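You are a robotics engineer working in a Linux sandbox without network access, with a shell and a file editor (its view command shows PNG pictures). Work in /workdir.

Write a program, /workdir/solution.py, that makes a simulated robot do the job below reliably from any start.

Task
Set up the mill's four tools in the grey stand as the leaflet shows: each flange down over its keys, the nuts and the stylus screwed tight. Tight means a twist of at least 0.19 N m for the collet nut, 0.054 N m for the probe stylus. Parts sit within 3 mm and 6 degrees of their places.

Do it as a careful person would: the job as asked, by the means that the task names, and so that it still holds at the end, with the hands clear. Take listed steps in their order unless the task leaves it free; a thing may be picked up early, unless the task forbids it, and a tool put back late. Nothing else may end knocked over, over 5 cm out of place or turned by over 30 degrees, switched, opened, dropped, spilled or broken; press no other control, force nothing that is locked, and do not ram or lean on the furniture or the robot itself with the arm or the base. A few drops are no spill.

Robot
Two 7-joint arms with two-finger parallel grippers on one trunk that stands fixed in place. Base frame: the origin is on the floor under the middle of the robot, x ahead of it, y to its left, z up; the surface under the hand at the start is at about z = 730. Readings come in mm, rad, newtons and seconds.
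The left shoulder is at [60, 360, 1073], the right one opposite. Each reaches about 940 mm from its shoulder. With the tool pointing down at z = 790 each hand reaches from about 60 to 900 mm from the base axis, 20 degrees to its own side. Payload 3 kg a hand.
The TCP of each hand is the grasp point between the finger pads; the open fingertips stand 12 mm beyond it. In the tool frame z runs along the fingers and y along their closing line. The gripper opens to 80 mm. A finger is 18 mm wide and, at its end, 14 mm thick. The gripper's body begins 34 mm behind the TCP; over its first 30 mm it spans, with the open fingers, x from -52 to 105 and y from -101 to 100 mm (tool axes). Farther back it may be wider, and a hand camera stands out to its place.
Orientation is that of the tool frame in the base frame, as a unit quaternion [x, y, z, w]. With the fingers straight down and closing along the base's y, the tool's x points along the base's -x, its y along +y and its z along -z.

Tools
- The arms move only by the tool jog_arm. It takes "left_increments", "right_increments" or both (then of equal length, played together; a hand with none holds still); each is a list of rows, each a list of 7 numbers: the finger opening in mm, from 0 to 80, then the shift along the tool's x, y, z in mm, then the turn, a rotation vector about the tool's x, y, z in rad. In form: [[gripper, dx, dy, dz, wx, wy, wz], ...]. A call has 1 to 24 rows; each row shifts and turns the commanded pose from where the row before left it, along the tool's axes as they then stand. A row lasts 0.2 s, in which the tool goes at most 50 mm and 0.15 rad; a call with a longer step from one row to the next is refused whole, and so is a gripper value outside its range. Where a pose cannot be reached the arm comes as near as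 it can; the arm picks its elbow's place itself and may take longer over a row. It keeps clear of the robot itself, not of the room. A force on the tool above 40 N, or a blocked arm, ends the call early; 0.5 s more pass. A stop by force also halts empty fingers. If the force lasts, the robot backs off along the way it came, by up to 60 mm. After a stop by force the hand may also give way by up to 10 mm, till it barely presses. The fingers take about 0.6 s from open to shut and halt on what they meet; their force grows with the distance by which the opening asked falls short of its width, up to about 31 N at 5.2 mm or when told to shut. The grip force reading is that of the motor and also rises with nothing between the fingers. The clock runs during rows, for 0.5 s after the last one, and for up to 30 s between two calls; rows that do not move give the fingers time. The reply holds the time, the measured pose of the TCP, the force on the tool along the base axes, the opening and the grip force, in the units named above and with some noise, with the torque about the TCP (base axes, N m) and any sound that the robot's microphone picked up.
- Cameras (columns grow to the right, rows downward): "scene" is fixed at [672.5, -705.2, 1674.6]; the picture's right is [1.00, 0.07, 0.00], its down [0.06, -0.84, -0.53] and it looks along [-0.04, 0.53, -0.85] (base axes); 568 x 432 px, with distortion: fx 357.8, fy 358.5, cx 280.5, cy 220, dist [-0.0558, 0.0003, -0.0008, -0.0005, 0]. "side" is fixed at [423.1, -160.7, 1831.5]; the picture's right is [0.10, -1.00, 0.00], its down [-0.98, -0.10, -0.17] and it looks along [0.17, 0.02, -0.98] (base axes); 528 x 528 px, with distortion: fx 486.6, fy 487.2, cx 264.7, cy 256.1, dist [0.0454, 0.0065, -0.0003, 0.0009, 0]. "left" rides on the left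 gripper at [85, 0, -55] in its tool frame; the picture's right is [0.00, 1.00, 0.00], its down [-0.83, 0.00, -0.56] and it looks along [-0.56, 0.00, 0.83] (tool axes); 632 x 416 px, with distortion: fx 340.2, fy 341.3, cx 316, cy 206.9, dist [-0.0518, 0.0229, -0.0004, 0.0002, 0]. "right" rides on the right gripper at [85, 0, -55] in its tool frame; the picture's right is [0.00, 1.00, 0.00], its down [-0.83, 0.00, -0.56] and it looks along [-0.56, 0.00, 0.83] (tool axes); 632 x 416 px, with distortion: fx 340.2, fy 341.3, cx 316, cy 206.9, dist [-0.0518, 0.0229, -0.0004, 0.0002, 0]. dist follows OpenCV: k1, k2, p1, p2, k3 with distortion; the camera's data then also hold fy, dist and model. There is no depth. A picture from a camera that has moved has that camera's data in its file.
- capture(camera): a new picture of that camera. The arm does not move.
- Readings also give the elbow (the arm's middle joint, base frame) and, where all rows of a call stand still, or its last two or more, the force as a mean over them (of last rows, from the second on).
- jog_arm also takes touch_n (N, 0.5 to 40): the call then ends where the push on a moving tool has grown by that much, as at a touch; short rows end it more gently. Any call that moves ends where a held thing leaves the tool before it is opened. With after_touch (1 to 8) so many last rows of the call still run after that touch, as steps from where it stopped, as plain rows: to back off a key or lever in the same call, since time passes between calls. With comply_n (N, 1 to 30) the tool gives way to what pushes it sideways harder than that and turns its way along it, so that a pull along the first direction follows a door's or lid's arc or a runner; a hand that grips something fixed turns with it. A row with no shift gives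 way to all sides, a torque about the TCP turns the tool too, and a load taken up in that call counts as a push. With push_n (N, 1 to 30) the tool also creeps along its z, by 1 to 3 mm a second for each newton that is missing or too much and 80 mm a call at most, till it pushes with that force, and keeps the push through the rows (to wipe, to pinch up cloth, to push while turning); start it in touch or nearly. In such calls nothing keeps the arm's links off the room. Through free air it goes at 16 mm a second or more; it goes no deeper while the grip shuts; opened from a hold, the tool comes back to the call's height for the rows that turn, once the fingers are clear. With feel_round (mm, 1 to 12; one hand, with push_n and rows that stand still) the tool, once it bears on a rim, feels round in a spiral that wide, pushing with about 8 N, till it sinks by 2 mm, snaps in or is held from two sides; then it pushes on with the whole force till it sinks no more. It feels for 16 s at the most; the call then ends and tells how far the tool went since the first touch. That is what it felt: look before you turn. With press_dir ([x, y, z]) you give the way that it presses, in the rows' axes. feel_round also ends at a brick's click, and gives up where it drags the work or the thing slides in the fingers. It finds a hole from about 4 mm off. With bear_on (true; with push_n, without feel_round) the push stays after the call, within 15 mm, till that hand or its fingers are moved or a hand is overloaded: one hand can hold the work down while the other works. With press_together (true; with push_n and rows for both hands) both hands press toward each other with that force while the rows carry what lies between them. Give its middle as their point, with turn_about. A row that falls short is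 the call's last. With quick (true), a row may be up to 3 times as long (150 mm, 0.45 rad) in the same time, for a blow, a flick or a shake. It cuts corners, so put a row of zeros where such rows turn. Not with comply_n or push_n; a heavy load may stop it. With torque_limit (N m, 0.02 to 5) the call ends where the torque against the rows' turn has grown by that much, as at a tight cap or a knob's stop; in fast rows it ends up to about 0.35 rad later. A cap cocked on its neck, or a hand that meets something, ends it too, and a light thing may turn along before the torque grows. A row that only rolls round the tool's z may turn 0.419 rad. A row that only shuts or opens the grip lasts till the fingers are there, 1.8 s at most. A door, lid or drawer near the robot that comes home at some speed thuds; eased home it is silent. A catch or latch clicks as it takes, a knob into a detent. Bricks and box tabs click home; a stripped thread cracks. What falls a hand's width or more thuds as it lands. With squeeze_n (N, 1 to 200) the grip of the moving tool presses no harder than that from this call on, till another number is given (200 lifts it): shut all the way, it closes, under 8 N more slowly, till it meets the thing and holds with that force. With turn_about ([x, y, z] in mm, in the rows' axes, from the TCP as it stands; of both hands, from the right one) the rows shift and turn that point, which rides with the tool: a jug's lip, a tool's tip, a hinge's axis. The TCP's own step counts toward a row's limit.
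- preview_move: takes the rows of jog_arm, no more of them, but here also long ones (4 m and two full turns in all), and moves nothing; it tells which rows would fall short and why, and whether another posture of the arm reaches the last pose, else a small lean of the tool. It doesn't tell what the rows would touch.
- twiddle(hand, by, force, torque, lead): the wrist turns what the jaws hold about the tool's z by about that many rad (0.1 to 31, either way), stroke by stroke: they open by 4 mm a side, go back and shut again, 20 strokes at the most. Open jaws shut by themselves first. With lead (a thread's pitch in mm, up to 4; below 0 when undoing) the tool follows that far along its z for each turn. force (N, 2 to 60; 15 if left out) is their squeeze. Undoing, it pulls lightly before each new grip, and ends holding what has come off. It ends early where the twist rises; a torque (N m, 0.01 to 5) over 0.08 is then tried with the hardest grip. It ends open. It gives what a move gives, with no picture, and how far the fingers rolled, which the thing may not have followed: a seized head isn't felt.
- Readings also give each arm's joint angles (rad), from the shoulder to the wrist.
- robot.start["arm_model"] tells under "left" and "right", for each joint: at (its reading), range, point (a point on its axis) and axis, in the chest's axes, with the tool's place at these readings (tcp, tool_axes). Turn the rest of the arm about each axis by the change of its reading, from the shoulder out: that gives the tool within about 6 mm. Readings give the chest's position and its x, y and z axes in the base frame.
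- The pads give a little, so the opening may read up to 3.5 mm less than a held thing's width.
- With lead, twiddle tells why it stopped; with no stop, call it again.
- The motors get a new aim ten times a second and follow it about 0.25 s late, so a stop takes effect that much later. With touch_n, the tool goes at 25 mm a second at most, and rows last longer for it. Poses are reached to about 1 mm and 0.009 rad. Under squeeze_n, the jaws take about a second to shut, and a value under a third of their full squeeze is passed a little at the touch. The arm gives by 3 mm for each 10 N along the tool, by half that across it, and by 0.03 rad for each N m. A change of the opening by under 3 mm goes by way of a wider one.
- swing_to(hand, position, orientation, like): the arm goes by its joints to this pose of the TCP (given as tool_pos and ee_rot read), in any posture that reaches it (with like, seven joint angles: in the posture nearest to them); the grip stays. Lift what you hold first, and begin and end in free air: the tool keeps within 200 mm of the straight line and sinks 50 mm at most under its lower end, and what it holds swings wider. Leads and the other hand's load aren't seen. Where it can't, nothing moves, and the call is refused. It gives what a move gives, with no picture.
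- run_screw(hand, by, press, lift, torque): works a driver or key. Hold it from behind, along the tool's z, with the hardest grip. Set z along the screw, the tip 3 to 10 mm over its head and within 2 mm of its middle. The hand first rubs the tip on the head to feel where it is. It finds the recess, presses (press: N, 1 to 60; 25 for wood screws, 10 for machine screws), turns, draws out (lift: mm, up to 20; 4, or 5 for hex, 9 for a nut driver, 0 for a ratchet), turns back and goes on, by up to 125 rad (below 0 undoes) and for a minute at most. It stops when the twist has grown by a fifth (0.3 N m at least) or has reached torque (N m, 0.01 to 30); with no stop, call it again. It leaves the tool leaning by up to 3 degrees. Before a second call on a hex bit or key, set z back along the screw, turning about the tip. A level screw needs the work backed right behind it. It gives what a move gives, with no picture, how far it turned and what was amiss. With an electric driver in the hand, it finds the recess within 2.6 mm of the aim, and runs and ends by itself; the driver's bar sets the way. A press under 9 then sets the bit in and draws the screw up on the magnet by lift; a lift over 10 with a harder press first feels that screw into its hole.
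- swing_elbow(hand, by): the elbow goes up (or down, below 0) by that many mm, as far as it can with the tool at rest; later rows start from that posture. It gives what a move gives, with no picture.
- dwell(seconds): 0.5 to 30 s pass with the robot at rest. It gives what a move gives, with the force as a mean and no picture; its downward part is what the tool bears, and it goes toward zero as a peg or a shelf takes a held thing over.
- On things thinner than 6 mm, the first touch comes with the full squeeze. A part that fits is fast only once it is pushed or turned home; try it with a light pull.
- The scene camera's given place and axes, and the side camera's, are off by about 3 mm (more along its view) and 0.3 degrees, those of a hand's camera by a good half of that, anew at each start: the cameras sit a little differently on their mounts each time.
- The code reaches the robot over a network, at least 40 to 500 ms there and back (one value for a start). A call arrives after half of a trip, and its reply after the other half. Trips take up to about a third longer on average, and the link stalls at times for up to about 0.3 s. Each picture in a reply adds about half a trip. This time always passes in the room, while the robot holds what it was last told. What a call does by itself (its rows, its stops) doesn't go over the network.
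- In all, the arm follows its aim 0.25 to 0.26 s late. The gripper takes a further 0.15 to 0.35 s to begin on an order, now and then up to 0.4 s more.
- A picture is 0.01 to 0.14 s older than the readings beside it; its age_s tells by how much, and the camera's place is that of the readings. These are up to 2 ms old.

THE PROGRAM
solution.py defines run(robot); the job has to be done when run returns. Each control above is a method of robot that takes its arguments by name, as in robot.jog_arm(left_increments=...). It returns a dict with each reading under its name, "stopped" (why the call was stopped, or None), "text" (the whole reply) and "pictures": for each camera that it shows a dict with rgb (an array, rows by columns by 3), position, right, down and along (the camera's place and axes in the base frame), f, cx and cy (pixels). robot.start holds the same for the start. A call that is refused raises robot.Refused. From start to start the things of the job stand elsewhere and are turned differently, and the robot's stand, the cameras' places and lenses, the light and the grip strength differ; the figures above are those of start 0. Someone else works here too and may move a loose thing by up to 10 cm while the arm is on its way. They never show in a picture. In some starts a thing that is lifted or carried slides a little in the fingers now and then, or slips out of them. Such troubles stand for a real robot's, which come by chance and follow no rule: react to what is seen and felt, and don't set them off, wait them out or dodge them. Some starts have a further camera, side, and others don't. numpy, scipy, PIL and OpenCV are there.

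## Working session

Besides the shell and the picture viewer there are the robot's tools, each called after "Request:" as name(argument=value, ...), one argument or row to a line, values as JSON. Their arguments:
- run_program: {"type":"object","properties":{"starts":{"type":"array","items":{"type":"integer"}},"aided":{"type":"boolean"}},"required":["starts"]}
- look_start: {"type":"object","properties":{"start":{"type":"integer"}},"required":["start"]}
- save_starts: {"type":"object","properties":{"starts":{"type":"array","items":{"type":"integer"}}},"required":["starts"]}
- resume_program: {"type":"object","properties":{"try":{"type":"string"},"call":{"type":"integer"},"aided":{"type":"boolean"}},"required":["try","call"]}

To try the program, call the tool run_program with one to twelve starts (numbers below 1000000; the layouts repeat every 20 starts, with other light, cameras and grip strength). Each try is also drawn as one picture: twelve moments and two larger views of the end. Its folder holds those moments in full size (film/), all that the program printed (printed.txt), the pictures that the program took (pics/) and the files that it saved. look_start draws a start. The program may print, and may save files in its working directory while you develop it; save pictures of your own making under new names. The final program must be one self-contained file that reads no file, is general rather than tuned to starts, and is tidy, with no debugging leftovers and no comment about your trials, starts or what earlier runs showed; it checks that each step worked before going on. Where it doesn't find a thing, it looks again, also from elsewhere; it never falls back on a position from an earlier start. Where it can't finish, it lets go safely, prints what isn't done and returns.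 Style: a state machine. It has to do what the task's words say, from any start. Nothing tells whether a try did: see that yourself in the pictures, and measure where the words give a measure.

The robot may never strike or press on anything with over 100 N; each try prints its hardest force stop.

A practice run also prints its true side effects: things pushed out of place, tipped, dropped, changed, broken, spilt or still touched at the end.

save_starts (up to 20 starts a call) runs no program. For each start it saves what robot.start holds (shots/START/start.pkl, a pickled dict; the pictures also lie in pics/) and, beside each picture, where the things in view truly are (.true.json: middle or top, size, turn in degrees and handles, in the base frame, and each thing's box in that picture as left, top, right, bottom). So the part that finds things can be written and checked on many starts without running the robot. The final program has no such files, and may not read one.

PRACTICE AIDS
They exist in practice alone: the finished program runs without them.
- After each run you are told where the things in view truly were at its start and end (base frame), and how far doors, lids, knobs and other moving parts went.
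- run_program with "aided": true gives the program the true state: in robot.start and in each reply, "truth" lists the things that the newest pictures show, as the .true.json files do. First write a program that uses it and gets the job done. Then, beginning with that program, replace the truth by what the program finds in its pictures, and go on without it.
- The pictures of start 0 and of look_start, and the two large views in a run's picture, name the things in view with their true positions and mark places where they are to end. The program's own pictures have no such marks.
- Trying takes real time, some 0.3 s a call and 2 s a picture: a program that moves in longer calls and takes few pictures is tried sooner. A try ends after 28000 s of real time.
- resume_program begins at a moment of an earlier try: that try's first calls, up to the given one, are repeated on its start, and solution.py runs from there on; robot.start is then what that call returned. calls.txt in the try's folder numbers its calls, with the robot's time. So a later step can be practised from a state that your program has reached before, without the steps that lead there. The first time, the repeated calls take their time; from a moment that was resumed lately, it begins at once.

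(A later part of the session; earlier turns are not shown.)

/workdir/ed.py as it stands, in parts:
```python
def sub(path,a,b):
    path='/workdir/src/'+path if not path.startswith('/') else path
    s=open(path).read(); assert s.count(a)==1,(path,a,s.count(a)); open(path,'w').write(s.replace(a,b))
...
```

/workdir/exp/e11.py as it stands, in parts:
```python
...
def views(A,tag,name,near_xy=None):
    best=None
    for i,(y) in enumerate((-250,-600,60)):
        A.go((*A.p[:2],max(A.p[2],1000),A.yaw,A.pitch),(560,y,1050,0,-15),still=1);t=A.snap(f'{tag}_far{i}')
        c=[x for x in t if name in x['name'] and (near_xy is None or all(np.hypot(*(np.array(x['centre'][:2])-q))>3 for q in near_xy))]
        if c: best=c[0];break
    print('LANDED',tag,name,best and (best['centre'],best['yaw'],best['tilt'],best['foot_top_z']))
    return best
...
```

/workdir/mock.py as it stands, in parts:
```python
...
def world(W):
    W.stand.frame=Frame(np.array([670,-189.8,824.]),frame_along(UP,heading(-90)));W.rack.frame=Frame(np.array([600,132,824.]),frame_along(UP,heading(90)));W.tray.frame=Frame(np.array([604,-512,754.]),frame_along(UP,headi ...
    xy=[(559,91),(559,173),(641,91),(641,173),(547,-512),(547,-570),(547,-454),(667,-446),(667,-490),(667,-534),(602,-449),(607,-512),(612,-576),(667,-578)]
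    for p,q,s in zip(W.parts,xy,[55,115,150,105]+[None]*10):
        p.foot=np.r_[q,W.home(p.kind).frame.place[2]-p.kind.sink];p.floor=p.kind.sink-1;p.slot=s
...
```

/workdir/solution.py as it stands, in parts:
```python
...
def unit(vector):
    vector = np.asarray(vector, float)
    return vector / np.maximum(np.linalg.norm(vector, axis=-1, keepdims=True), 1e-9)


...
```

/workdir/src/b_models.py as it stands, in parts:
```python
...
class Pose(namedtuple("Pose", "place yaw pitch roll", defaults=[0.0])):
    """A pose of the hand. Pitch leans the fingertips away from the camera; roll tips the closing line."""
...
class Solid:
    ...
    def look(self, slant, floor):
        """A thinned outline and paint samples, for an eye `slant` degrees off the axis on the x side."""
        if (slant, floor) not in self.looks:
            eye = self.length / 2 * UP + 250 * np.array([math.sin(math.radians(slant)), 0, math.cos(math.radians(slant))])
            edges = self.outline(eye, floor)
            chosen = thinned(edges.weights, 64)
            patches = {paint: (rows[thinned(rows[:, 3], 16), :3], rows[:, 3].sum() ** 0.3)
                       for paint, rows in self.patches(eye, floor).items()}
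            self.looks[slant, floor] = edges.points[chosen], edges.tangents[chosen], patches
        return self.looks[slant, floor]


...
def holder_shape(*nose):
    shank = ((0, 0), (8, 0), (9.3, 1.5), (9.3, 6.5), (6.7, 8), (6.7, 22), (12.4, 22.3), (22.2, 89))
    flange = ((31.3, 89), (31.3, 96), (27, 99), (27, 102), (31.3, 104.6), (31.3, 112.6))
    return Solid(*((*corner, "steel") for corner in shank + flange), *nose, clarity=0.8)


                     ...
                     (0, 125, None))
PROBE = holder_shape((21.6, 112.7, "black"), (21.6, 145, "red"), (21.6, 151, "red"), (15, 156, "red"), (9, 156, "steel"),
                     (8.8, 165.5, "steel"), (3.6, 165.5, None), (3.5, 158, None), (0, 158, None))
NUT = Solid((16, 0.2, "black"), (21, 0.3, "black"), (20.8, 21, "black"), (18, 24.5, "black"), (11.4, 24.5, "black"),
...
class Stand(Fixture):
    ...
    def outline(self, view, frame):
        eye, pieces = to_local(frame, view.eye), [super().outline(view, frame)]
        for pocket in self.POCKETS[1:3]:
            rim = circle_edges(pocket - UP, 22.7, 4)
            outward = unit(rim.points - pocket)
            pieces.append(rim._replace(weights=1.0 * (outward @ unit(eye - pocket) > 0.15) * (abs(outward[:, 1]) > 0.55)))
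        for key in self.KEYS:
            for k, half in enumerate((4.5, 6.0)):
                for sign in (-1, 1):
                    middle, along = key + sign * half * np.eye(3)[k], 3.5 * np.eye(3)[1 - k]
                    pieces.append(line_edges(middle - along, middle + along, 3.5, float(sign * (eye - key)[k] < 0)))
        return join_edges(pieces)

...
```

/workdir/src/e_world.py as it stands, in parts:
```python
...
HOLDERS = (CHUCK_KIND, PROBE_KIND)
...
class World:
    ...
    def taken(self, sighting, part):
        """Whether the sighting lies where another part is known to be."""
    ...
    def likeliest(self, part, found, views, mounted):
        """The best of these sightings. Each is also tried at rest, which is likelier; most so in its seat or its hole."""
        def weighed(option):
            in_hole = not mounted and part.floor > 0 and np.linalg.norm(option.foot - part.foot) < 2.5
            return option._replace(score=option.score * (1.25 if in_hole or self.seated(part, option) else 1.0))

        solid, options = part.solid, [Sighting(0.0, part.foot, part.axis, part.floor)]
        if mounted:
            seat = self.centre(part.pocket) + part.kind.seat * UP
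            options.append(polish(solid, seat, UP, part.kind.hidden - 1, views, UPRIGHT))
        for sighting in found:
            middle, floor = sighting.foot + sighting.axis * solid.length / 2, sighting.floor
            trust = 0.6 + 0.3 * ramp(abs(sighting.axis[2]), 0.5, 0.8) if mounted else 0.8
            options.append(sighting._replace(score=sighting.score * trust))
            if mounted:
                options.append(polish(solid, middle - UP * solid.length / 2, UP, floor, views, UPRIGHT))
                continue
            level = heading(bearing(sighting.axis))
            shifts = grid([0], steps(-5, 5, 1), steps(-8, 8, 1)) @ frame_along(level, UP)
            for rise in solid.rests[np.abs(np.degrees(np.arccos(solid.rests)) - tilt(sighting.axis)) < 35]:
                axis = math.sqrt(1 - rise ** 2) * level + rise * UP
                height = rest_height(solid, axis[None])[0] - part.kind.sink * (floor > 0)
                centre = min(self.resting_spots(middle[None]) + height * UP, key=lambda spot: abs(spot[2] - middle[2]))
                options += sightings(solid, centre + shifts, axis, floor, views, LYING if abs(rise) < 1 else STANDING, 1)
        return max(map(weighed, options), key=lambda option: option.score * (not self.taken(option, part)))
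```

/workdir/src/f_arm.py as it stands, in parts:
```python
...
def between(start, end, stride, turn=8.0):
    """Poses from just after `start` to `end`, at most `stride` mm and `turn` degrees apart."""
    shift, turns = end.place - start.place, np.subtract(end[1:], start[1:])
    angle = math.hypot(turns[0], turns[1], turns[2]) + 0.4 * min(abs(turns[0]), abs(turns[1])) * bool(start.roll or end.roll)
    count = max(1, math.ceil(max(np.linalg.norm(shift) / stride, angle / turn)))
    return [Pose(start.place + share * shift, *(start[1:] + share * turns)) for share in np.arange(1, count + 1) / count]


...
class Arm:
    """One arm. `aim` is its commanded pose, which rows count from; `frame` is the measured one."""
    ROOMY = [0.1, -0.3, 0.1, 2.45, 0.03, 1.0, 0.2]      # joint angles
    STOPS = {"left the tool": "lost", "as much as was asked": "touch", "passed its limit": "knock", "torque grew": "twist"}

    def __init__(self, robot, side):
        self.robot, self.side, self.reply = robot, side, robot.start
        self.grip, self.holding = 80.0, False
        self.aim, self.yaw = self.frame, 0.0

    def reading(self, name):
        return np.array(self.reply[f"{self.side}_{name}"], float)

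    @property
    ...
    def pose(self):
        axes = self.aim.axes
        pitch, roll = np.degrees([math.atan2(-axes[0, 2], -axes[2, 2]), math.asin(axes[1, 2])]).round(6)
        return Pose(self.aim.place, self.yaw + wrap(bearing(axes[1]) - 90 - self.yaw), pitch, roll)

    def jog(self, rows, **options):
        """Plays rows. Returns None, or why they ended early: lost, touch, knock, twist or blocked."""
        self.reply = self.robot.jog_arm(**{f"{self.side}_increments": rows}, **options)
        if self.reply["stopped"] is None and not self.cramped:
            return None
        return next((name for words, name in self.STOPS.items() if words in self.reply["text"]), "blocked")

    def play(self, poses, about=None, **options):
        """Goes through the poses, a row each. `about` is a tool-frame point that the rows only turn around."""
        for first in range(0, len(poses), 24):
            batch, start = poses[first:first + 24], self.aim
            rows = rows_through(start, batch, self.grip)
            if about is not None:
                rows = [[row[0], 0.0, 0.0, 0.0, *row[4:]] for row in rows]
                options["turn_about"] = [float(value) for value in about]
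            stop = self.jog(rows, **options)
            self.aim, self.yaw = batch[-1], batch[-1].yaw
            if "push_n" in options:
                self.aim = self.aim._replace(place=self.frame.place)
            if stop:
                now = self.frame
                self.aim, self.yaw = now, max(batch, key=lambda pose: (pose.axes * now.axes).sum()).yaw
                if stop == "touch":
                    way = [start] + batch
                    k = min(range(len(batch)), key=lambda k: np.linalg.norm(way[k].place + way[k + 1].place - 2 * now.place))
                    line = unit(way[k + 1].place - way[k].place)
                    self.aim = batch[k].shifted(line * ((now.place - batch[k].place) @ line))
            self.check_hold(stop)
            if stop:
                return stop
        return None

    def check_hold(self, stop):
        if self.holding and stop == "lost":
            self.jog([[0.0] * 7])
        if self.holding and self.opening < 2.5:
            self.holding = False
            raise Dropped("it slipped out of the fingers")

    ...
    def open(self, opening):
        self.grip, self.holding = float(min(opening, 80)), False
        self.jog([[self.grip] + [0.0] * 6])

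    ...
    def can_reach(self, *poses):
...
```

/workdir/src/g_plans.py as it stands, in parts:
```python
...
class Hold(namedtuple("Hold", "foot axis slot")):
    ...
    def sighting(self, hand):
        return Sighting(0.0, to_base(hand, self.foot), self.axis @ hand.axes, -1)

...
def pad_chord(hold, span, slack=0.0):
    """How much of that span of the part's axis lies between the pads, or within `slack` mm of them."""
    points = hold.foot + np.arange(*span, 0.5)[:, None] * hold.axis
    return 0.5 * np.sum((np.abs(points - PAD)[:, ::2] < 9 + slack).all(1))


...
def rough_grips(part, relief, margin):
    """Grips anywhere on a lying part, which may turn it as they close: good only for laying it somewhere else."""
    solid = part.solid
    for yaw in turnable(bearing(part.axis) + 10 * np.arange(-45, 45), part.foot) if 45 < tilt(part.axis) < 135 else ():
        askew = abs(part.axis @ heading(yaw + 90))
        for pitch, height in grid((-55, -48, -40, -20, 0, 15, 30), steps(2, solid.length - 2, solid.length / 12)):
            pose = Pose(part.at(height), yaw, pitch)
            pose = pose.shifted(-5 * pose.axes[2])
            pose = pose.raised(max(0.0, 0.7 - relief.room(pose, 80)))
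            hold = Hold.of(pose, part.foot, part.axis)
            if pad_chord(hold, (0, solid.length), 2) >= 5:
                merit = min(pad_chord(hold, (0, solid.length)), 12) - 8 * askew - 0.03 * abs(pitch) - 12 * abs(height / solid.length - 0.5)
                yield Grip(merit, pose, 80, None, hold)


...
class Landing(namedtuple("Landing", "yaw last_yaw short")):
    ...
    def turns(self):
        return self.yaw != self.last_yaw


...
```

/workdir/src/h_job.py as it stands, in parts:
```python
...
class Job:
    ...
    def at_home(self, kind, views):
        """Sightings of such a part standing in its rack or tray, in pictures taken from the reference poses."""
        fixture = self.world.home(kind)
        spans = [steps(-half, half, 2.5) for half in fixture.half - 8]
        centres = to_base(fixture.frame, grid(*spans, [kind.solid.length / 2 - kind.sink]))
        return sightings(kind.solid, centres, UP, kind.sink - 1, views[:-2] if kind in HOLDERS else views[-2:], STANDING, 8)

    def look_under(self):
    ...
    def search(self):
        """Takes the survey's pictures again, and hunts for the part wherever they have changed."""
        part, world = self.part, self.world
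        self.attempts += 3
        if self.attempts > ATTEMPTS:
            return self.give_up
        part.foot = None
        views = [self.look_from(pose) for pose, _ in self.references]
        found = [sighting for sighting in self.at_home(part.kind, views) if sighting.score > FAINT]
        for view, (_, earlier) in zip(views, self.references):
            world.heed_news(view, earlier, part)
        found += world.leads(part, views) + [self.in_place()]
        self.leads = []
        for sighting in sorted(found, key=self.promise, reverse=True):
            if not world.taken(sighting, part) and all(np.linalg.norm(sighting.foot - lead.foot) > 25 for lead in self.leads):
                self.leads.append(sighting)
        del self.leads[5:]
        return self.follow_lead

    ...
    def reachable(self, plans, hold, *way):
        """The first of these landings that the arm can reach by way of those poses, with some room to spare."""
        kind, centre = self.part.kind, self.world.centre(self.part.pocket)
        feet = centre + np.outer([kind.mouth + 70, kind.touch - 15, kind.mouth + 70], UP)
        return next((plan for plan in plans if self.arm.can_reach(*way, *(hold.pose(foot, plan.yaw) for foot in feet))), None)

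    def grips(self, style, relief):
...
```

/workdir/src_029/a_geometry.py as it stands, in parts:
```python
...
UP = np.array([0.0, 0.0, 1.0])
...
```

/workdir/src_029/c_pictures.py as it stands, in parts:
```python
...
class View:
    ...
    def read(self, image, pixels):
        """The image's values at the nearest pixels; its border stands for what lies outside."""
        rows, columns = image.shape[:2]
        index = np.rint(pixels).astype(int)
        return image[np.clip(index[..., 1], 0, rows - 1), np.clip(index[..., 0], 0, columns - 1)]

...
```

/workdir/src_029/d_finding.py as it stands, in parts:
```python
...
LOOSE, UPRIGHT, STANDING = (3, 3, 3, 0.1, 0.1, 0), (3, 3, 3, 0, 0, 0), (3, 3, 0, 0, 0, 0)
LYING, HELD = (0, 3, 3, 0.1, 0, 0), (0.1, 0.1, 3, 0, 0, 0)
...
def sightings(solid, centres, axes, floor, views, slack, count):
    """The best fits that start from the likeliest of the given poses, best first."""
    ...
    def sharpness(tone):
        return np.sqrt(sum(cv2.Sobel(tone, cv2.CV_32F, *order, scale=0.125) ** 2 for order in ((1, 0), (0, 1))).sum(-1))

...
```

```bash
cd /workdir && cat > /tmp/sty.py <<'E'
import glob,re
for d in sorted(glob.glob('runs/0[23]*_start*')):
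    if int(d[5:8])<22: continue
    try:L=open(d+'/log.txt').read().replace('np.float64','').replace('array','').split('\n')
    except OSError: continue
    on=False;out=[]
    for l in L:
        m=re.search(r"^ *([\d.]+) #(\d+) STATE (\w+) \('(.*)', (\d)\) att",l)
        if m:
            if on and out: print(d[5:],out[0],' '.join(out[1:8]))
            on=m.group(3)=='insert' and m.group(4)=='stylus';out=[]
        elif on:
            m=re.search(r"\{'(touch_n': 4|push_n).*?\} \[(.*?)\] yaw (\S+) p (\S+)",l)
            if m:
                if not out: out.append('p'+m.group(4))
                out.append(m.group(1)[0]+m.group(2).split()[2])
            if 'entered' in l: out.append(l.split()[1][0]+l.split('height ')[1])
E
python /tmp/sty.py | awk '{printf "%s | ", $0; if (NR%3==0) print ""}' | cut -c1-250
```

```text
022_start40 p0 t917.8 p917.5 T72.3 | 022_start41 p-0 t918.5 p918.3 T72.2 | 022_start42 p-0 t917.4 p917.2 T72.3 | 
022_start43 p-0 t917.6 p917.5 T72.1 | 022_start44 p0 t918.6 p917.3 T72.6 | 022_start45 p0 t920.6 p918.1 T71.9 | 
022_start46 p0 t917.9 p917.7 T72.4 | 022_start47 p-0 t919.9 p918.5 T72.1 | 022_start49 p0 t922.1 p919.8 T72.9 | 
024_start50 p-0 t918.1 p917.8 T72.0 | 024_start51 p0 t918.2 p918.2 T72.4 | 024_start53 p0 t918.3 p918.1 T72.5 | 
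024_start54 p0 t916.7 p916.4 T71.7 | 024_start56 p0 t918.3 p918.1 T72.1 | 024_start58 p0 t917.9 p917.3 T72.2 | 
024_start59 p0 t918.4 p918.2 T72.0 | 024_start60 p0 t919.7 p919.6 T73.4 | 024_start61 p0 t918.4 p918.4 T72.1 | 
025_start62 p0 t919.3 p918.9 T72.0 | 025_start63 p0 t918. p917.9 T72.4 | 025_start64 p0 t918.4 p917.7 T72.0 | 
025_start65 p-0 t918. p917.9 T72.3 | 025_start66 p45 t914. p914.3 T73.6 | 025_start67 p-0 t918.8 p918.5 T71.8 | 
025_start68 p0 t919.8 p919.7 T72.4 | 025_start69 p0 t917.3 p917.2 T72.4 | 025_start70 p-0 t917.9 p917.3 T72.2 | 
025_start71 p0 t917.8 p917.8 T72.5 | 025_start72 p71 t915. F76.1 t915.4 F76.5 t915.9 F77.0 t914.5 | 025_start73 p0 t917.9 p917.7 T72.5 | 
026_start74 p0 t918.1 p917.7 T72.2 | 026_start75 p-0 t917.2 p916.9 T72.2 | 026_start76 p-0 t918.3 p918. T72.1 | 
026_start77 p0 t922.6 p922.5 t924.9 F78.6 t923.4 p923.2 t925.7 | 026_start78 p0 t917.2 p916.9 T72.2 | 026_start79 p-0 t919.9 p919. T72.3 | 
026_start80 p-0 t918.3 p918. T72.2 | 026_start81 p0 t917.2 p917. T72.2 | 026_start82 p0 t918.2 p917.9 T72.3 | 
026_start83 p0 t917.6 p917.3 T72.1 | 026_start84 p0 t918.4 p918.2 T72.6 | 026_start85 p0 t922. p919.6 T72.5 | 
028_start40 p41 t913.9 p913.5 T73.0 | 028_start41 p-0 t922. p921.5 T74.0 | 028_start42 p70 t913.5 T74.5 | 
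028_start43 p76 t914.2 F75.5 t915.7 F77.0 t916.2 F77.5 t912.7 | 029_start86 p0 t917.2 p916.9 T71.7 | 029_start87 p-0 t917.5 p917.2 T72.3 | 
030_start40 p-0 t918.3 p918.1 T72.2 | 030_start41 p0 t919.3 p917.1 T72.5 | 030_start42 p0 t917.3 p916.8 T72.4 | 
030_start43 p-60 t917. T73.6 | 031_start42 p0 t917.1 p916.8 T72.3 | 031_start44 p0 t917.4 p917.1 T72.4 | 
031_start45 p-0 t919. p918.7 T72.4 | 031_start46 p-60 t914.8 F76.1 t914.8 F76.1 t914.8 F76.1 t914.9 | 031_start46 p45 t914.9 p915.2 T74.2 | 
```

```bash
cd /workdir && cp -r src src_031 && cat ed.py && python - <<'E'
from ed import *
sub('f_arm.py','''        if self.holding and stop == "lost":
            self.jog([[0.0] * 7])
        if self.holding and self.opening < 2.5:
''','''        if self.holding and (stop == "lost" or self.opening < 2.5):
''')
sub('h_job.py','''        feet = centre + np.outer([kind.mouth + 70, kind.touch - 15, kind.mouth + 70], UP)
        return next((plan for plan in plans if self.arm.can_reach(*way, *(hold.pose(foot, plan.yaw) for foot in feet))), None)
''','''        high, low = centre + np.outer([kind.mouth + 70, kind.touch - 15], UP)
        for plan in plans:
            turn = [hold.pose(low, plan.last_yaw)] if plan.turns else []
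            if self.arm.can_reach(*way, hold.pose(high, plan.yaw), hold.pose(low, plan.yaw), *turn, hold.pose(high, plan.last_yaw)):
                return plan
        return None
''')
E
awk 'length>120 {print FILENAME": "FNR": "length}' src/*; cat build.py; cat src/a_geometry.py | sed -n 1,89p
```

```text
def sub(path,a,b):
    path='/workdir/src/'+path if not path.startswith('/') else path
    s=open(path).read(); assert s.count(a)==1,(path,a,s.count(a)); open(path,'w').write(s.replace(a,b))
def cut(path,start,end,new):
    path='/workdir/src/'+path
    s=open(path).read(); assert s.count(start)==1,(path,start,s.count(start)); i=s.index(start); j=s.index(end,i+len(start)) if end else len(s)
    open(path,'w').write(s[:i]+new+s[j:])
src/b_models.py: 120: 122
src/b_models.py: 154: 121
src/b_models.py: 237: 122
src/d_finding.py: 184: 121
src/e_world.py: 330: 122
src/e_world.py: 352: 121
src/f_arm.py: 16: 125
src/f_arm.py: 18: 121
src/f_arm.py: 44: 123
src/f_arm.py: 96: 125
src/g_plans.py: 168: 139
src/h_job.py: 176: 124
src/h_job.py: 231: 126
src/h_job.py: 278: 132
import glob,sys
s=open('/workdir/src/0_doc.txt').read()+''.join(open(f).read() for f in sorted(glob.glob('/workdir/src/[a-z]_*.py')))
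for f in sys.argv[1:]: s+=open(f).read()
compile(s,'solution.py','exec');open('/workdir/solution.py','w').write(s);print(s.count('\n'),'lines')
import functools
import math
from collections import namedtuple
from typing import NamedTuple

import cv2
import numpy as np
from scipy import ndimage
from scipy.spatial import ConvexHull
from scipy.spatial.transform import Rotation

UP = np.array([0.0, 0.0, 1.0])


# ---------------------------------------------------------------- geometry

def unit(vector):
    vector = np.asarray(vector, float)
    return vector / np.maximum(np.linalg.norm(vector, axis=-1, keepdims=True), 1e-9)


def heading(degrees):
    angle = np.radians(degrees)
    return np.stack([np.cos(angle), np.sin(angle), np.zeros_like(angle)], -1)


def bearing(vector):
    return math.degrees(math.atan2(vector[1], vector[0]))


def wrap(degrees, period=360.0):
    return (degrees + period / 2) % period - period / 2


def tilt(axis):
    return math.degrees(math.acos(np.clip(axis[2], -1, 1)))


def turned(rotvec):
    return cv2.Rodrigues(np.asarray(rotvec, float))[0]


def frame_along(axis, towards):
    """Rows x, y, z of the frame with z along the axis and x on the side of `towards`."""
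    side = unit(np.cross(axis, np.asarray(towards) + [1e-4, 2e-4, 0.0]))
    return np.stack([np.cross(side, axis), side, np.broadcast_to(axis, side.shape)], -2)


def steps(low, high, spacing):
    return np.linspace(low, high, max(2, math.ceil(abs(high - low) / spacing) + 1))


def grid(*ranges):
    return np.stack(np.meshgrid(*ranges, indexing="ij"), -1).reshape(-1, len(ranges))


def ramp(value, zero, one):
    return np.clip((value - zero) / (one - zero), 0.0, 1.0)


Frame = namedtuple("Frame", "place axes")


def to_base(frame, points):
    return frame.place + points @ frame.axes


def to_local(frame, points):
    return (points - frame.place) @ frame.axes.T


Edges = namedtuple("Edges", "points tangents weights")


def join_edges(pieces):
    return Edges(*(np.concatenate(column) for column in zip(*pieces)))


def line_edges(start, end, spacing, weight=1.0):
    start, end = np.asarray(start, float), np.asarray(end, float)
    count = max(1, round(np.linalg.norm(end - start) / spacing))
    share = (np.arange(count)[:, None] + 0.5) / count
    return Edges(start + share * (end - start), np.tile(unit(end - start), (count, 1)), np.full(count, weight))


def circle_edges(centre, radius, spacing):
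    count = max(8, round(2 * math.pi * radius / spacing))
    angles = (np.arange(count) + 0.5) * 360.0 / count
    return Edges(centre + radius * heading(angles), heading(angles + 90), np.ones(count))
```

```bash
cd /workdir && cat src/c_pictures.py src/d_finding.py
```

```text
# ---------------------------------------------------------------- pictures

PAINTS = ("red", "green", "blue", "gold", "black", "steel", "slate", "white")


class Camera:
    """What is learnt about the hand camera: its white point and the errors of its stated place."""

    def __init__(self):
        self.white = np.full(3, 220.0)
        self.offset = np.zeros(3)
        self.mount = np.zeros(6)

    def align(self, views):
        """Ties the camera's stated places to the readings of the hand, which is what the arm is steered by."""
        self.offset = np.mean([to_base(view.hand, CAMERA_PLACE) - view.place for view in views], 0)

    def balance(self, views):
        pixels = np.concatenate([view.rgb[::2, ::2].reshape(-1, 3) for view in views])
        pale = pixels.min(1)
        self.white = pixels[pale >= np.percentile(pale, 97)].mean(0)
        for view in views:
            view.cache.clear()


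class View:
    """One picture, with the maps that shapes are matched against."""

    def __init__(self, picture, camera, hand, opening):
        self.camera, self.hand, self.rgb, self.cache = camera, hand, picture["rgb"], {}
        self.place = np.array(picture["position"], float)
        self.axes = np.array([picture["right"], picture["down"], picture["along"]], float)
        self.focal = np.array([picture["f"], picture.get("fy", picture["f"])])
        self.middle = np.array([picture["cx"], picture["cy"]])
        self.distortion = np.array(picture.get("dist", np.zeros(5)), float)
        self.clear = np.zeros(self.rgb.shape[:2], np.uint8)
        self.clear[3:-3, 3:-3] = 1
        self.heeded = np.ones(self.clear.shape, np.float32)
        for side in (-1, 1):
            for thickness, depths in ((14.5, (-7, 12.5)), (28, (-36, -7))):
                box = grid((-10, 10), side * (opening / 2 + np.array([-1, thickness])), depths)
                corners = self.project(to_base(hand, box), distort=False)
                cv2.fillConvexPoly(self.clear, cv2.convexHull(corners.round().astype(np.int32)), 0)

    def pose(self, mount=None):
        mount = self.camera.mount if mount is None else mount
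        return self.place + self.camera.offset + mount[:3] @ self.axes, turned(mount[3:]) @ self.axes

    @property
    def eye(self):
        return self.pose()[0]

    def project(self, points, mount=None, distort=True):
        eye, axes = self.pose(mount)
        seen = (points - eye) @ axes.T
        flat = np.clip(seen[..., :2] / np.maximum(seen[..., 2:], 1.0), -3, 3)
        if distort:
            k1, k2, p1, p2, k3 = self.distortion
            x, y = flat[..., 0], flat[..., 1]
            rr = np.minimum(x * x + y * y, 1.6)
            scale = 1 + rr * (k1 + rr * (k2 + rr * k3))
            flat = np.stack([x * scale + 2 * p1 * x * y + p2 * (rr + 2 * x * x),
                             y * scale + 2 * p2 * x * y + p1 * (rr + 2 * y * y)], -1)
        return flat * self.focal + self.middle

    def ground(self, pixels, height):
        """Where the rays through these pixels cross the given height."""
        eye, axes = self.pose()
        flat = ((pixels - self.middle) / self.focal).reshape(-1, 1, 2)
        flat = cv2.undistortPoints(flat, np.eye(3), self.distortion).reshape(-1, 2)
        rays = np.c_[flat, np.ones(len(flat))] @ axes
        return eye + rays * ((height - eye[2]) / np.minimum(rays[:, 2], -0.05))[:, None]

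    def read(self, image, pixels):
        """The image's values at the nearest pixels; its border stands for what lies outside."""
        rows, columns = image.shape[:2]
        index = np.rint(pixels).astype(int)
        return image[np.clip(index[..., 1], 0, rows - 1), np.clip(index[..., 0], 0, columns - 1)]

    def paint(self, name, points):
        pixels = self.project(points)
        return self.read(self.paints[..., PAINTS.index(name)], pixels) * self.read(self.clear, pixels)

    def discount(self, points, share):
        """Heeds the edges within the outline of these points only by that share."""
        hull, inside = cv2.convexHull(self.project(points).round().astype(np.int32)), np.zeros_like(self.clear)
        cv2.fillConvexPoly(inside, hull, 1)
        self.heeded[cv2.dilate(inside, None, iterations=2) > 0] *= share
        self.cache.clear()

    def ignore(self, points):
        """Does not heed the edges that run through these points."""
        line = np.zeros_like(self.clear)
        columns, rows = np.clip(np.rint(self.project(points)), 0, np.array(line.shape[::-1]) - 1).astype(int).T
        line[rows, columns] = 1
        self.heeded[cv2.dilate(line, None, iterations=3) > 0] = 0
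        self.cache.clear()

    def cached(self, key, make):
        if key not in self.cache:
            self.cache[key] = make()
        return self.cache[key]

    @property
    def colours(self):
        return self.cached("colours", lambda: cv2.GaussianBlur(
            (self.rgb / self.camera.white).astype(np.float32), (0, 0), 0.7))

    @property
    def paints(self):
        """How well each pixel fits each paint, from 0 to 1."""
        def make():
            r, g, b = np.moveaxis(self.colours, -1, 0)
            value = self.colours.max(-1)
            scale = value + 0.04
            strength = (value - self.colours.min(-1)) / scale
            return np.stack([
                ramp((r - np.maximum(g, b)) / scale, 0.2, 0.38) * ramp((g - b) / scale, 0.22, 0.12),
                ramp((g - np.maximum(r, b)) / scale, 0.08, 0.25),
                ramp((b - r) / scale, 0.2, 0.36) * ramp((b - g) / scale, 0.08, 0.18),
                ramp((g - b) / scale, 0.29, 0.42) * ramp((r - g) / scale, -0.1, 0.0),
                ramp(value, 0.38, 0.22) * ramp(strength, 0.45, 0.25),
                ramp(value, 0.2, 0.35) * ramp(strength, 0.4, 0.15),
                ramp((b - r) / scale, -0.03, 0.05) * ramp(value, 0.75, 0.6) * ramp(value, 0.12, 0.2),
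                ramp(value, 0.33, 0.45) * ramp(strength, 0.26, 0.17) * ramp((b - r) / scale, 0.08, 0.03),
            ], -1)
        return self.cached("paints", make)

    def grain(self, blur):
        """Direction of the heeded edges as (cos, sin) of twice their normal's angle, faded where they are faint."""
        def make():
            tone = cv2.GaussianBlur(np.sqrt(self.colours), (0, 0), blur)
            gx, gy = (cv2.Sobel(tone, cv2.CV_32F, *order, scale=0.125) for order in ((1, 0), (0, 1)))
            xx, yy, xy = (gx * gx).sum(-1), (gy * gy).sum(-1), (gx * gy).sum(-1)
            heeded = cv2.dilate(self.heeded, np.ones((3, 3), np.uint8), iterations=round(blur))
            return np.stack([xx - yy, 2 * xy], -1) * (heeded / (xx + yy + (0.03 / (blur + 0.5)) ** 2))[..., None]
        return self.cached(blur, make)

    def normals(self, points, tangents, mount=None):
        pixels = self.project(points, mount)
        along = unit(self.project(points + 0.2 * tangents, mount) - pixels)
        return pixels, np.stack([-along[..., 1], along[..., 0]], -1)

    def nearest_edges(self, pixels, normals, reach):
        """For each pixel: the offset along its normal to the likeliest edge, and how distinct that is."""
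        offsets = np.arange(-reach - 1.0, reach + 1.01, 0.25)
        where = (pixels[:, None] + offsets[:, None] * normals[:, None]).astype(np.float32)
        profile = cv2.remap(self.colours, where[..., 0], where[..., 1], cv2.INTER_CUBIC)
        slope = np.linalg.norm(profile[:, 4:] - profile[:, :-4], axis=-1) / np.sqrt(
            np.maximum(profile.mean((1, 2)), 0.1))[:, None]
        offsets = offsets[2:-2]
        before, peak, after = slope[:, :-2], slope[:, 1:-1], slope[:, 2:]
        merit = peak * ((peak >= before) & (peak > after)) * np.exp(-0.5 * (offsets[1:-1] / (0.7 * reach)) ** 2)
        best = (np.arange(len(pixels)), merit.argmax(1))
        bend = np.maximum(2 * peak[best] - before[best] - after[best], 1e-6)
        offset = offsets[1:-1][best[1]] + 0.25 * np.clip(0.5 * (after[best] - before[best]) / bend, -1, 1)
        return offset, ramp(peak[best], 0.015, 0.08) * (merit[best] > 0)


Fit = namedtuple("Fit", "frame mount support")


def fit_edges(outline, frame, views, slack, mount_slack=0.0, reaches=(4, 2.5, 2, 1.5, 1.5)):
    """Moves a rigid model until its edges lie on those of the pictures.

    outline(view, frame) gives the visible edges in the model's own frame. slack is how far each of the three
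    shifts and three turns (in that frame) may be off, 0 for not at all; mount_slack likewise for the camera.
    """
    slack = np.r_[slack, np.broadcast_to(mount_slack, 6)]
    free = np.flatnonzero(slack)
    mount = views[0].camera.mount

    def placed(state):
        return Fit(Frame(to_base(frame, state[:3]), turned(state[3:6]).T @ frame.axes), mount + state[6:], 0.0)

    def misses(state, matches):
        now = placed(state)
        return np.concatenate([((view.project(to_base(now.frame, points), now.mount) - goals) * normals).sum(1)
                               for view, points, goals, normals, _, _ in matches])

    state, support = np.zeros(12), 0.0
    for reach in reaches:
        now, matches = placed(state), []
        for view in views:
            edges = outline(view, now.frame)
            pixels, normals = view.normals(to_base(now.frame, edges.points), edges.tangents @ now.frame.axes, now.mount)
            use = (view.read(view.clear, pixels) > 0) & (edges.weights > 0)
            if use.any():
                offset, distinct = view.nearest_edges(pixels[use], normals[use], reach)
                matches.append((view, edges.points[use], pixels[use] + offset[:, None] * normals[use], normals[use],
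                                distinct, edges.weights[use]))
        if not matches:
            break
        distinct, weights = (np.concatenate([match[k] for match in matches]) for k in (4, 5))
        miss = misses(state, matches)
        slopes = np.stack([(misses(state + 1e-4 * np.eye(12)[k], matches) - miss) / 1e-4 for k in free], 1)
        for _ in range(6):
            trust = distinct * weights / (1 + (miss / (0.3 * reach)) ** 2)
            step = -np.linalg.solve(slopes.T @ (slopes * trust[:, None]) + np.diag(slack[free] ** -2.0),
                                    slopes.T @ (trust * miss) + state[free] / slack[free] ** 2)
            state[free] += step
            miss = miss + slopes @ step
        support = float(np.average(ramp(distinct, 0, 0.4) * ramp(np.abs(miss), 1.3, 0.7), weights=weights))
    return placed(state)._replace(support=support)


# ---------------------------------------------------------------- finding things

AREA = ((250.0, 1050.0), (-950.0, 550.0))


def plan_view(views, paint, height, cell):
    """The paint as it would lie at that height, seen from above; rows run along x, columns along y."""
    xs, ys = (np.arange(*span, cell) for span in AREA)
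    points = grid(xs, ys, [height])
    steepness = np.array([unit(view.eye - points)[:, 2] for view in views]) ** 8
    total = (steepness * [view.paint(paint, points) for view in views]).sum(0)
    count = (steepness * [view.read(view.clear, view.project(points)) for view in views]).sum(0)
    return (total / np.maximum(count, 1e-9)).reshape(len(xs), len(ys)).astype(np.float32)


def find_fixture(fixture, views, bench):
    """Looks for a patch of the fixture's paint and size, and fits its outline. True if it is there."""
    cell, top = 4.0, bench + fixture.height
    painted = plan_view(views, fixture.paint, top, cell)
    marks = [(plan_view(views, paint, top + points[0, 2], cell), points[:, :2]) for paint, points in fixture.marks]
    offsets = cell * np.arange(-50, 51)
    best = (-np.inf, None)
    for yaw in range(0, 180, 3):
        axes = frame_along(UP, heading(yaw))
        local = (grid(offsets, offsets, [0.0]) @ axes.T).reshape(len(offsets), len(offsets), 3)[..., :2]
        beyond = (np.abs(local) - fixture.half).max(-1)
        inside, outside = (beyond < 0) & (beyond > -14), (beyond > 0) & (beyond < 14)
        score = cv2.filter2D(painted, -1, inside / inside.sum() - outside / outside.sum())
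        for marked, points in marks:
            near = (np.abs(local[..., None, :] - points).max(-1) < 5).any(-1)
            score += 0.5 * cv2.filter2D(marked, -1, near / near.sum())
        spot = np.unravel_index(score.argmax(), score.shape)
        if score[spot] > best[0]:
            best = score[spot], Frame(np.r_[np.array(AREA)[:, 0] + cell * np.array(spot), top], axes)
    fit = fit_edges(fixture.outline, best[1], views, (5, 5, 0, 0, 0, 0.05), reaches=(7, 5, 3, 2, 2))
    if best[0] > 0.45 and fit.support > 0.25:
        fixture.frame = fit.frame
    return fixture.frame is not None


def likeness(solid, centres, axes, views, floor, blur):
    """How much the pictures look like the solid at each of these poses, from 0 to about 1."""
    axes = np.broadcast_to(axes, centres.shape)
    feet = centres - axes * solid.length / 2
    total, shown = np.zeros(len(centres)), np.zeros(len(centres))
    for view in views:
        towards = unit(view.eye - centres)
        frames = frame_along(axes, towards)
        slants = 6 * np.rint(np.degrees(np.arccos(np.clip((axes * towards).sum(1), -1, 1))) / 6).astype(int)
        slants[view.read(view.clear, view.project(centres + axes * floor / 2)) == 0] = -1
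        for slant in np.unique(slants[slants >= 0]):
            these = slants == slant
            points, tangents, patches = solid.look(slant, floor)
            if not len(points):
                continue
            pixels, normals = view.normals(feet[these, None] + points @ frames[these], tangents @ frames[these])
            grain, clear = view.read(view.grain(blur), pixels), view.read(view.clear, pixels)
            nx, ny = normals[..., 0], normals[..., 1]
            edges = ((grain[..., 0] * (nx * nx - ny * ny) + grain[..., 1] * 2 * nx * ny) * clear).mean(1)
            paint = np.average([view.paint(name, feet[these, None] + spots @ frames[these]).mean(1)
                                for name, (spots, _) in patches.items()],
                               0, [weight for _, weight in patches.values()])
            total[these] += edges * (0.25 + 0.75 * paint)
            shown[these] += clear.mean(1)
    return total / (shown + 0.1) / solid.clarity


Sighting = namedtuple("Sighting", "score foot axis floor")
SURE, LIKELY, FAINT = 0.45, 0.31, 0.2      # scores

# The slack of a fit: three shifts and three turns.
LOOSE, UPRIGHT, STANDING = (3, 3, 3, 0.1, 0.1, 0), (3, 3, 3, 0, 0, 0), (3, 3, 0, 0, 0, 0)
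LYING, HELD = (0, 3, 3, 0.1, 0, 0), (0.1, 0.1, 3, 0, 0, 0)


def peaks(solid, centres, axes, scores, count):
    """The indices of the best poses that differ from each other."""
    axes, left, chosen = np.broadcast_to(axes, centres.shape), scores.copy(), []
    while len(chosen) < count and left.max() > 0.05:
        chosen.append(left.argmax())
        near = np.linalg.norm(centres - centres[chosen[-1]], axis=1) < max(6.0, 0.4 * solid.radius)
        left[near & (axes @ axes[chosen[-1]] > 0.95)] = 0
    return chosen


def polish(solid, foot, axis, floor, views, slack):
    """Fits one pose to the pictures' edges, with that slack in a frame whose y is level."""
    def outline(view, frame):
        return solid.outline(to_local(frame, view.eye), floor)

    frame = fit_edges(outline, Frame(foot, frame_along(axis, UP)), views, slack).frame
    axis = frame.axes[2]
    score = likeness(solid, (frame.place + axis * solid.length / 2)[None], axis, views, floor, 0.7)[0]
    return Sighting(float(score), frame.place, axis, floor)


def sightings(solid, centres, axes, floor, views, slack, count):
    """The best fits that start from the likeliest of the given poses, best first."""
    if not len(centres):
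        return []
    axes = np.broadcast_to(axes, centres.shape)
    scores = np.concatenate([likeness(solid, centres[k:k + 4000], axes[k:k + 4000], views, floor, 1.5)
                             for k in range(0, len(centres), 4000)])
    found = [polish(solid, centres[k] - axes[k] * solid.length / 2, axes[k], floor, views, slack)
             for k in peaks(solid, centres, axes, scores, count)]
    return sorted(found, key=lambda sighting: -sighting.score)


def slot_bearing(foot, views):
    """The direction of the two drive slots in the flange of an upright holder."""
    angles = np.arange(0.0, 180.0, 0.5)
    walls = join_edges([line_edges((sign * 23.5, side * 8, 112.6), (sign * 29.5, side * 8, 112.6), 1.0)
                        for sign in (-1, 1) for side in (-1, 1)])
    frames = frame_along(UP, heading(angles))
    score = np.zeros(len(angles))
    for view in views:
        points = foot + walls.points @ frames
        beside = (-np.sign(walls.points[:, 1:2]) * [0, 1.5, 0]) @ frames
        inside, outside = (view.paint("steel", points + sign * beside) for sign in (1, -1))
        pixels, normals = view.normals(points, walls.tangents @ frames)
        grain = view.read(view.grain(0.7), pixels)
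        nx, ny = normals[..., 0], normals[..., 1]
        edges = grain[..., 0] * (nx * nx - ny * ny) + grain[..., 1] * 2 * nx * ny
        score += (np.maximum(edges, 0) * np.maximum(outside - inside + 0.2, 0)).mean(1)
    return float(angles[ndimage.gaussian_filter1d(score, 3, mode="wrap").argmax()])


def rest_height(solid, axes):
    """How high the solid's middle is when it touches a level surface with its axis in these directions."""
    sine = np.sqrt(np.maximum(1 - axes[:, 2:] ** 2, 0))
    return (solid.corners[:, 0] * sine - (solid.corners[:, 1] - solid.length / 2) * axes[:, 2:]).max(1)


def hunt(solid, spots, views, count, tries=8000):
    """Searches for the solid in any attitude over these points of the surface under it; best fits first."""
    if not len(spots):
        return []
    random = np.random.default_rng(0)
    askew = random.random(tries) < 0.25
    rise = np.where(askew, random.uniform(-0.9, 1, tries), random.choice(solid.rests, tries, p=solid.rest_shares))
    axes = heading(random.uniform(0, 360, tries)) * np.sqrt(1 - rise ** 2)[:, None] + rise[:, None] * UP
    centres = spots[random.integers(len(spots), size=tries)] + random.uniform(-2, 2, (tries, 3)) * [1, 1, 0]
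    centres[:, 2] += rest_height(solid, axes) + askew * random.uniform(-8, 12, tries)
    reach = np.linalg.norm(views[0].eye - spots.mean(0)) / views[0].focal[0]
    for blur, keep in ((3.0, 40), (2.0, 24), (1.5, 3 * count)):
        best = peaks(solid, centres, axes, likeness(solid, centres, axes, views, -1, blur), keep)
        if not best:
            return []
        jitter = random.normal(size=(2, len(best), 60, 3)) * np.linspace(0, 1.5, 60)[:, None] * blur * reach
        centres = (centres[best, None] + jitter[0]).reshape(-1, 3)
        axes = unit(axes[best, None] + jitter[1] * 2 / solid.length).reshape(-1, 3)
    centres, axes = np.r_[centres, centres], np.r_[axes, -axes]
    return sightings(solid, centres, axes, -1, views, LOOSE, count)


def fluted_end_up(solid, sighting, views):
    """Whether a cutter's far end shows more pattern than its foot, as it does the right way round."""
    pattern = np.zeros(2)
    for view in views:
        frame = Frame(sighting.foot, frame_along(sighting.axis, view.eye - sighting.foot))
        for end, span in enumerate(((0.08, 0.4), (0.6, 0.92))):
            lines = solid.radius * heading(steps(-50, 50, 10))[:, None] + \
                    steps(*(solid.length * np.array(span)), 1.5)[:, None] * UP
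            pixels = view.project(to_base(frame, lines))
            tone = np.sqrt(view.read(view.colours, pixels).mean(-1))
            pattern[end] += np.median(np.abs(tone[:, 2:] - tone[:, :-2]).mean(1))
    return pattern[1] > pattern[0]


def new_edges(view, earlier, height):
    """Marks the sharp edges that were not in an earlier picture taken from about the same place."""
    def sharpness(tone):
        return np.sqrt(sum(cv2.Sobel(tone, cv2.CV_32F, *order, scale=0.125) ** 2 for order in ((1, 0), (0, 1))).sum(-1))

    rows, columns = view.clear.shape
    pixels = grid(np.arange(rows), np.arange(columns))[:, ::-1].astype(float)
    back = earlier.project(view.ground(pixels, height)).reshape(rows, columns, 2).astype(np.float32)
    before = cv2.remap(earlier.colours, back[..., 0], back[..., 1], cv2.INTER_LINEAR, borderMode=cv2.BORDER_REPLICATE)
    now, before = np.sqrt(view.colours), np.sqrt(before)
    before *= np.median(now / np.maximum(before, 0.05), (0, 1))
    differs = np.maximum(now - cv2.dilate(before, None), cv2.erode(before, None) - now).max(-1) > 0.04
    fresh = (sharpness(now) > 0.02) & (sharpness(now - before) > 0.02) & (cv2.dilate(differs.astype(np.uint8), None) > 0)
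    return (fresh * view.clear).astype(np.float32)
```

```bash
cd /workdir && python - <<'E'
from ed import *
sub('b_models.py','''            eye = self.length / 2 * UP + 250 * np.array([math.sin(math.radians(slant)), 0, math.cos(math.radians(slant))])
''','''            angle = math.radians(slant)
            eye = self.length / 2 * UP + 250 * np.array([math.sin(angle), 0, math.cos(angle)])
''')
sub('b_models.py','''PROBE = holder_shape((21.6, 112.7, "black"), (21.6, 145, "red"), (21.6, 151, "red"), (15, 156, "red"), (9, 156, "steel"),
                     (8.8, 165.5, "steel"), (3.6, 165.5, None), (3.5, 158, None), (0, 158, None))''','''PROBE = holder_shape((21.6, 112.7, "black"), (21.6, 145, "red"), (21.6, 151, "red"), (15, 156, "red"),
                     (9, 156, "steel"), (8.8, 165.5, "steel"), (3.6, 165.5, None), (3.5, 158, None), (0, 158, None))''')
sub('b_models.py','''            pieces.append(rim._replace(weights=1.0 * (outward @ unit(eye - pocket) > 0.15) * (abs(outward[:, 1]) > 0.55)))
''','''            crisp = (outward @ unit(eye - pocket) > 0.15) & (abs(outward[:, 1]) > 0.55)
            pieces.append(rim._replace(weights=crisp.astype(float)))
''')
sub('d_finding.py','''    fresh = (sharpness(now) > 0.02) & (sharpness(now - before) > 0.02) & (cv2.dilate(differs.astype(np.uint8), None) > 0)
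    return (fresh * view.clear).astype(np.float32)''','''    sharp = (sharpness(now) > 0.02) & (sharpness(now - before) > 0.02)
    return (sharp * cv2.dilate(differs.astype(np.uint8), None) * view.clear).astype(np.float32)''')
sub('e_world.py','''        """The best of these sightings. Each is also tried at rest, which is likelier; most so in its seat or its hole."""''','''        """The best of these sightings. Each is also tried at rest, which is likelier; most so in its seat or hole."""''')
sub('e_world.py','''                options += sightings(solid, centre + shifts, axis, floor, views, LYING if abs(rise) < 1 else STANDING, 1)
''','''                slack = LYING if abs(rise) < 1 else STANDING
                options += sightings(solid, centre + shifts, axis, floor, views, slack, 1)
''')
sub('f_arm.py','''    angle = math.hypot(turns[0], turns[1], turns[2]) + 0.4 * min(abs(turns[0]), abs(turns[1])) * bool(start.roll or end.roll)
    count = max(1, math.ceil(max(np.linalg.norm(shift) / stride, angle / turn)))
    return [Pose(start.place + share * shift, *(start[1:] + share * turns)) for share in np.arange(1, count + 1) / count]
''','''    angle = math.hypot(*turns) + 0.4 * np.abs(turns[:2]).min() * bool(start.roll or end.roll)
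    count = max(1, math.ceil(max(np.linalg.norm(shift) / stride, angle / turn)))
    shares = np.arange(1, count + 1) / count
    return [Pose(start.place + share * shift, *(start[1:] + share * turns)) for share in shares]
''')
sub('f_arm.py','''    STOPS = {"left the tool": "lost", "as much as was asked": "touch", "passed its limit": "knock", "torque grew": "twist"}
''','''    STOPS = {"left the tool": "lost", "as much as was asked": "touch", "passed its limit": "knock",
             "torque grew": "twist"}
''')
sub('f_arm.py','''                    way = [start] + batch
                    k = min(range(len(batch)), key=lambda k: np.linalg.norm(way[k].place + way[k + 1].place - 2 * now.place))
                    line = unit(way[k + 1].place - way[k].place)
''','''                    way = np.array([pose.place for pose in [start] + batch])
                    k = np.linalg.norm((way[:-1] + way[1:]) / 2 - now.place, axis=1).argmin()
                    line = unit(way[k + 1] - way[k])
''')
sub('g_plans.py','''                merit = min(pad_chord(hold, (0, solid.length)), 12) - 8 * askew - 0.03 * abs(pitch) - 12 * abs(height / solid.length - 0.5)
''','''                merit = (min(pad_chord(hold, (0, solid.length)), 12) - 8 * askew - 0.03 * abs(pitch)
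                         - 12 * abs(height / solid.length - 0.5))
''')
sub('h_job.py','''        return sightings(kind.solid, centres, UP, kind.sink - 1, views[:-2] if kind in HOLDERS else views[-2:], STANDING, 8)
''','''        views = views[:-2] if kind in HOLDERS else views[-2:]
        return sightings(kind.solid, centres, UP, kind.sink - 1, views, STANDING, 8)
''')
sub('h_job.py','''            if not world.taken(sighting, part) and all(np.linalg.norm(sighting.foot - lead.foot) > 25 for lead in self.leads):
''','''            apart = all(np.linalg.norm(sighting.foot - lead.foot) > 25 for lead in self.leads)
            if apart and not world.taken(sighting, part):
''')
sub('h_job.py','''            turn = [hold.pose(low, plan.last_yaw)] if plan.turns else []
            if self.arm.can_reach(*way, hold.pose(high, plan.yaw), hold.pose(low, plan.yaw), *turn, hold.pose(high, plan.last_yaw)):
''','''            down = hold.pose(high, plan.yaw), hold.pose(low, plan.yaw)
            turn = [hold.pose(low, plan.last_yaw)] if plan.turns else []
            if self.arm.can_reach(*way, *down, *turn, hold.pose(high, plan.last_yaw)):
''')
E
awk 'length>120 {print FILENAME": "FNR": "length}' src/*; python build.py && (python -m pyflakes solution.py 2>/dev/null || echo "no pyflakes"); head -30 mock.py | cut -c1-200; time python mock.py 2>&1 | tail -5; python build.py debug.py
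```

```text
2121 lines
no pyflakes
"""kinematic mock: shakes out logic errors, no pictures"""
import sys,time
from lab import *
def world(W):
    W.stand.frame=Frame(np.array([670,-189.8,824.]),frame_along(UP,heading(-90)));W.rack.frame=Frame(np.array([600,132,824.]),frame_along(UP,heading(90)));W.tray.frame=Frame(np.array([604,-512,754.]),
    xy=[(559,91),(559,173),(641,91),(641,173),(547,-512),(547,-570),(547,-454),(667,-446),(667,-490),(667,-534),(602,-449),(607,-512),(612,-576),(667,-578)]
    for p,q,s in zip(W.parts,xy,[55,115,150,105]+[None]*10):
        p.foot=np.r_[q,W.home(p.kind).frame.place[2]-p.kind.sink];p.floor=p.kind.sink-1;p.slot=s
class Mock:
    class Refused(Exception): pass
    def __init__(s,verbose=False):
        s.f=Frame(np.array([500,-247,1039.]),Pose(0,0,0).axes);s.op=80;s.clock=0;s.job=None;s.n=0;s.turn=0;s.v=verbose;s.start=s.reply()
    def reply(s,stop=None):
        r=dict(stopped=stop,text=stop or '',clock=s.clock)
        for h in('left','right'): r.update({h+'_tool_pos':s.f.place.copy(),h+'_ee_rot':Rotation.from_matrix(s.f.axes.T).as_quat(),h+'_opening':s.op,h+'_force':[0,0,0],h+'_ft_torque':[0,0,0.5*(s.turn>1
        return r
    def jog_arm(s,right_increments,**k):
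        J=s.job;s.n+=1;s.clock+=0.7;assert 1<=len(right_increments)<=24
        for r in right_increments:
            r=np.array(r,float);assert np.linalg.norm(r[1:4])<=50 and (np.linalg.norm(r[4:])<=0.15 or (not r[1:6].any() and abs(r[6])<=0.419)),r
            s.op=r[0] or (J.part.kind.width if sys._getframe(2).f_code.co_name=='take' and sys._getframe(3).f_code.co_name=='screw' else (J.grip.width or J.part.kind.width) if s.op>(J.grip.width or J.
            a=np.array(k.get('turn_about',[0,0,0]));A=turned(r[4:]).T@s.f.axes
            s.f=Frame(to_base(s.f,r[1:4]+a)-a@A,A);s.clock+=max(0.2,np.linalg.norm(r[1:4])/25*('touch_n' in k))
            if 'torque_limit' in k:
                s.turn+=math.degrees(np.linalg.norm(r[4:]))
                if s.turn>1500: return s.reply('torque grew')
            if 'touch_n' in k and J.hold and s.state=='insert':
                d=824+J.part.kind.touch-to_base(s.f,J.hold.foot)[2]
                if d>0: s.f=Frame(s.f.place+d*UP,s.f.axes);s.turn=0;return s.reply('as much as was asked')
        if s.v: print('     ',len(right_increments),s.f.place,k.keys())
  691 365 grasp nut Pose(place=array([ 610.93, -573.34,  774.06]), yaw=np.float64(112.0), pitch=np.float64(-35.0), roll=np.float64(0.0)) 59 Landing(yaw=np.float64(7.958621370071725), last_yaw=np.float64(-92.04137862992827), short=np.float64(0.0)) 2.5s  
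  900 483 screw nut Pose(place=array([ 610.93, -573.34,  774.06]), yaw=np.float64(112.0), pitch=np.float64(-35.0), roll=np.float64(0.0)) 59 Landing(yaw=np.float64(7.958621370071725), last_yaw=np.float64(-92.04137862992827), short=np.float64(0.0)) 0.4s -35.0 (array([ 670.  , -230.8 ,  872.61]), Landing(yaw=np.float64(7.958621370071725), last_yaw=np.float64(-68.04137862992827), short=np.float64(0.6140938200331221)))
  920 492 grasp stylus Pose(place=array([ 667., -578.,  769.]), yaw=np.float64(20.0), pitch=np.float64(0.0), roll=np.float64(0.0)) 31 Landing(yaw=np.float64(20.424473325016635), last_yaw=np.float64(-99.57552667498337), short=np.float64(0.0)) 0.3s  
 1022 539 screw stylus Pose(place=array([ 667., -578.,  769.]), yaw=np.float64(20.0), pitch=np.float64(0.0), roll=np.float64(0.0)) 31 Landing(yaw=np.float64(20.424473325016635), last_yaw=np.float64(-99.57552667498337), short=np.float64(0.0)) 0.3s 0.0 (array([ 670.01, -312.8 ,  894.  ]), Landing(yaw=np.float64(192.42447332501663), last_yaw=np.float64(-99.57552667498337), short=np.float64(0.0)))
1027.7000000000685 543 19.685755014419556
2222 lines
real	0m20.421s
user	0m36.318s
sys	0m1.194s
```

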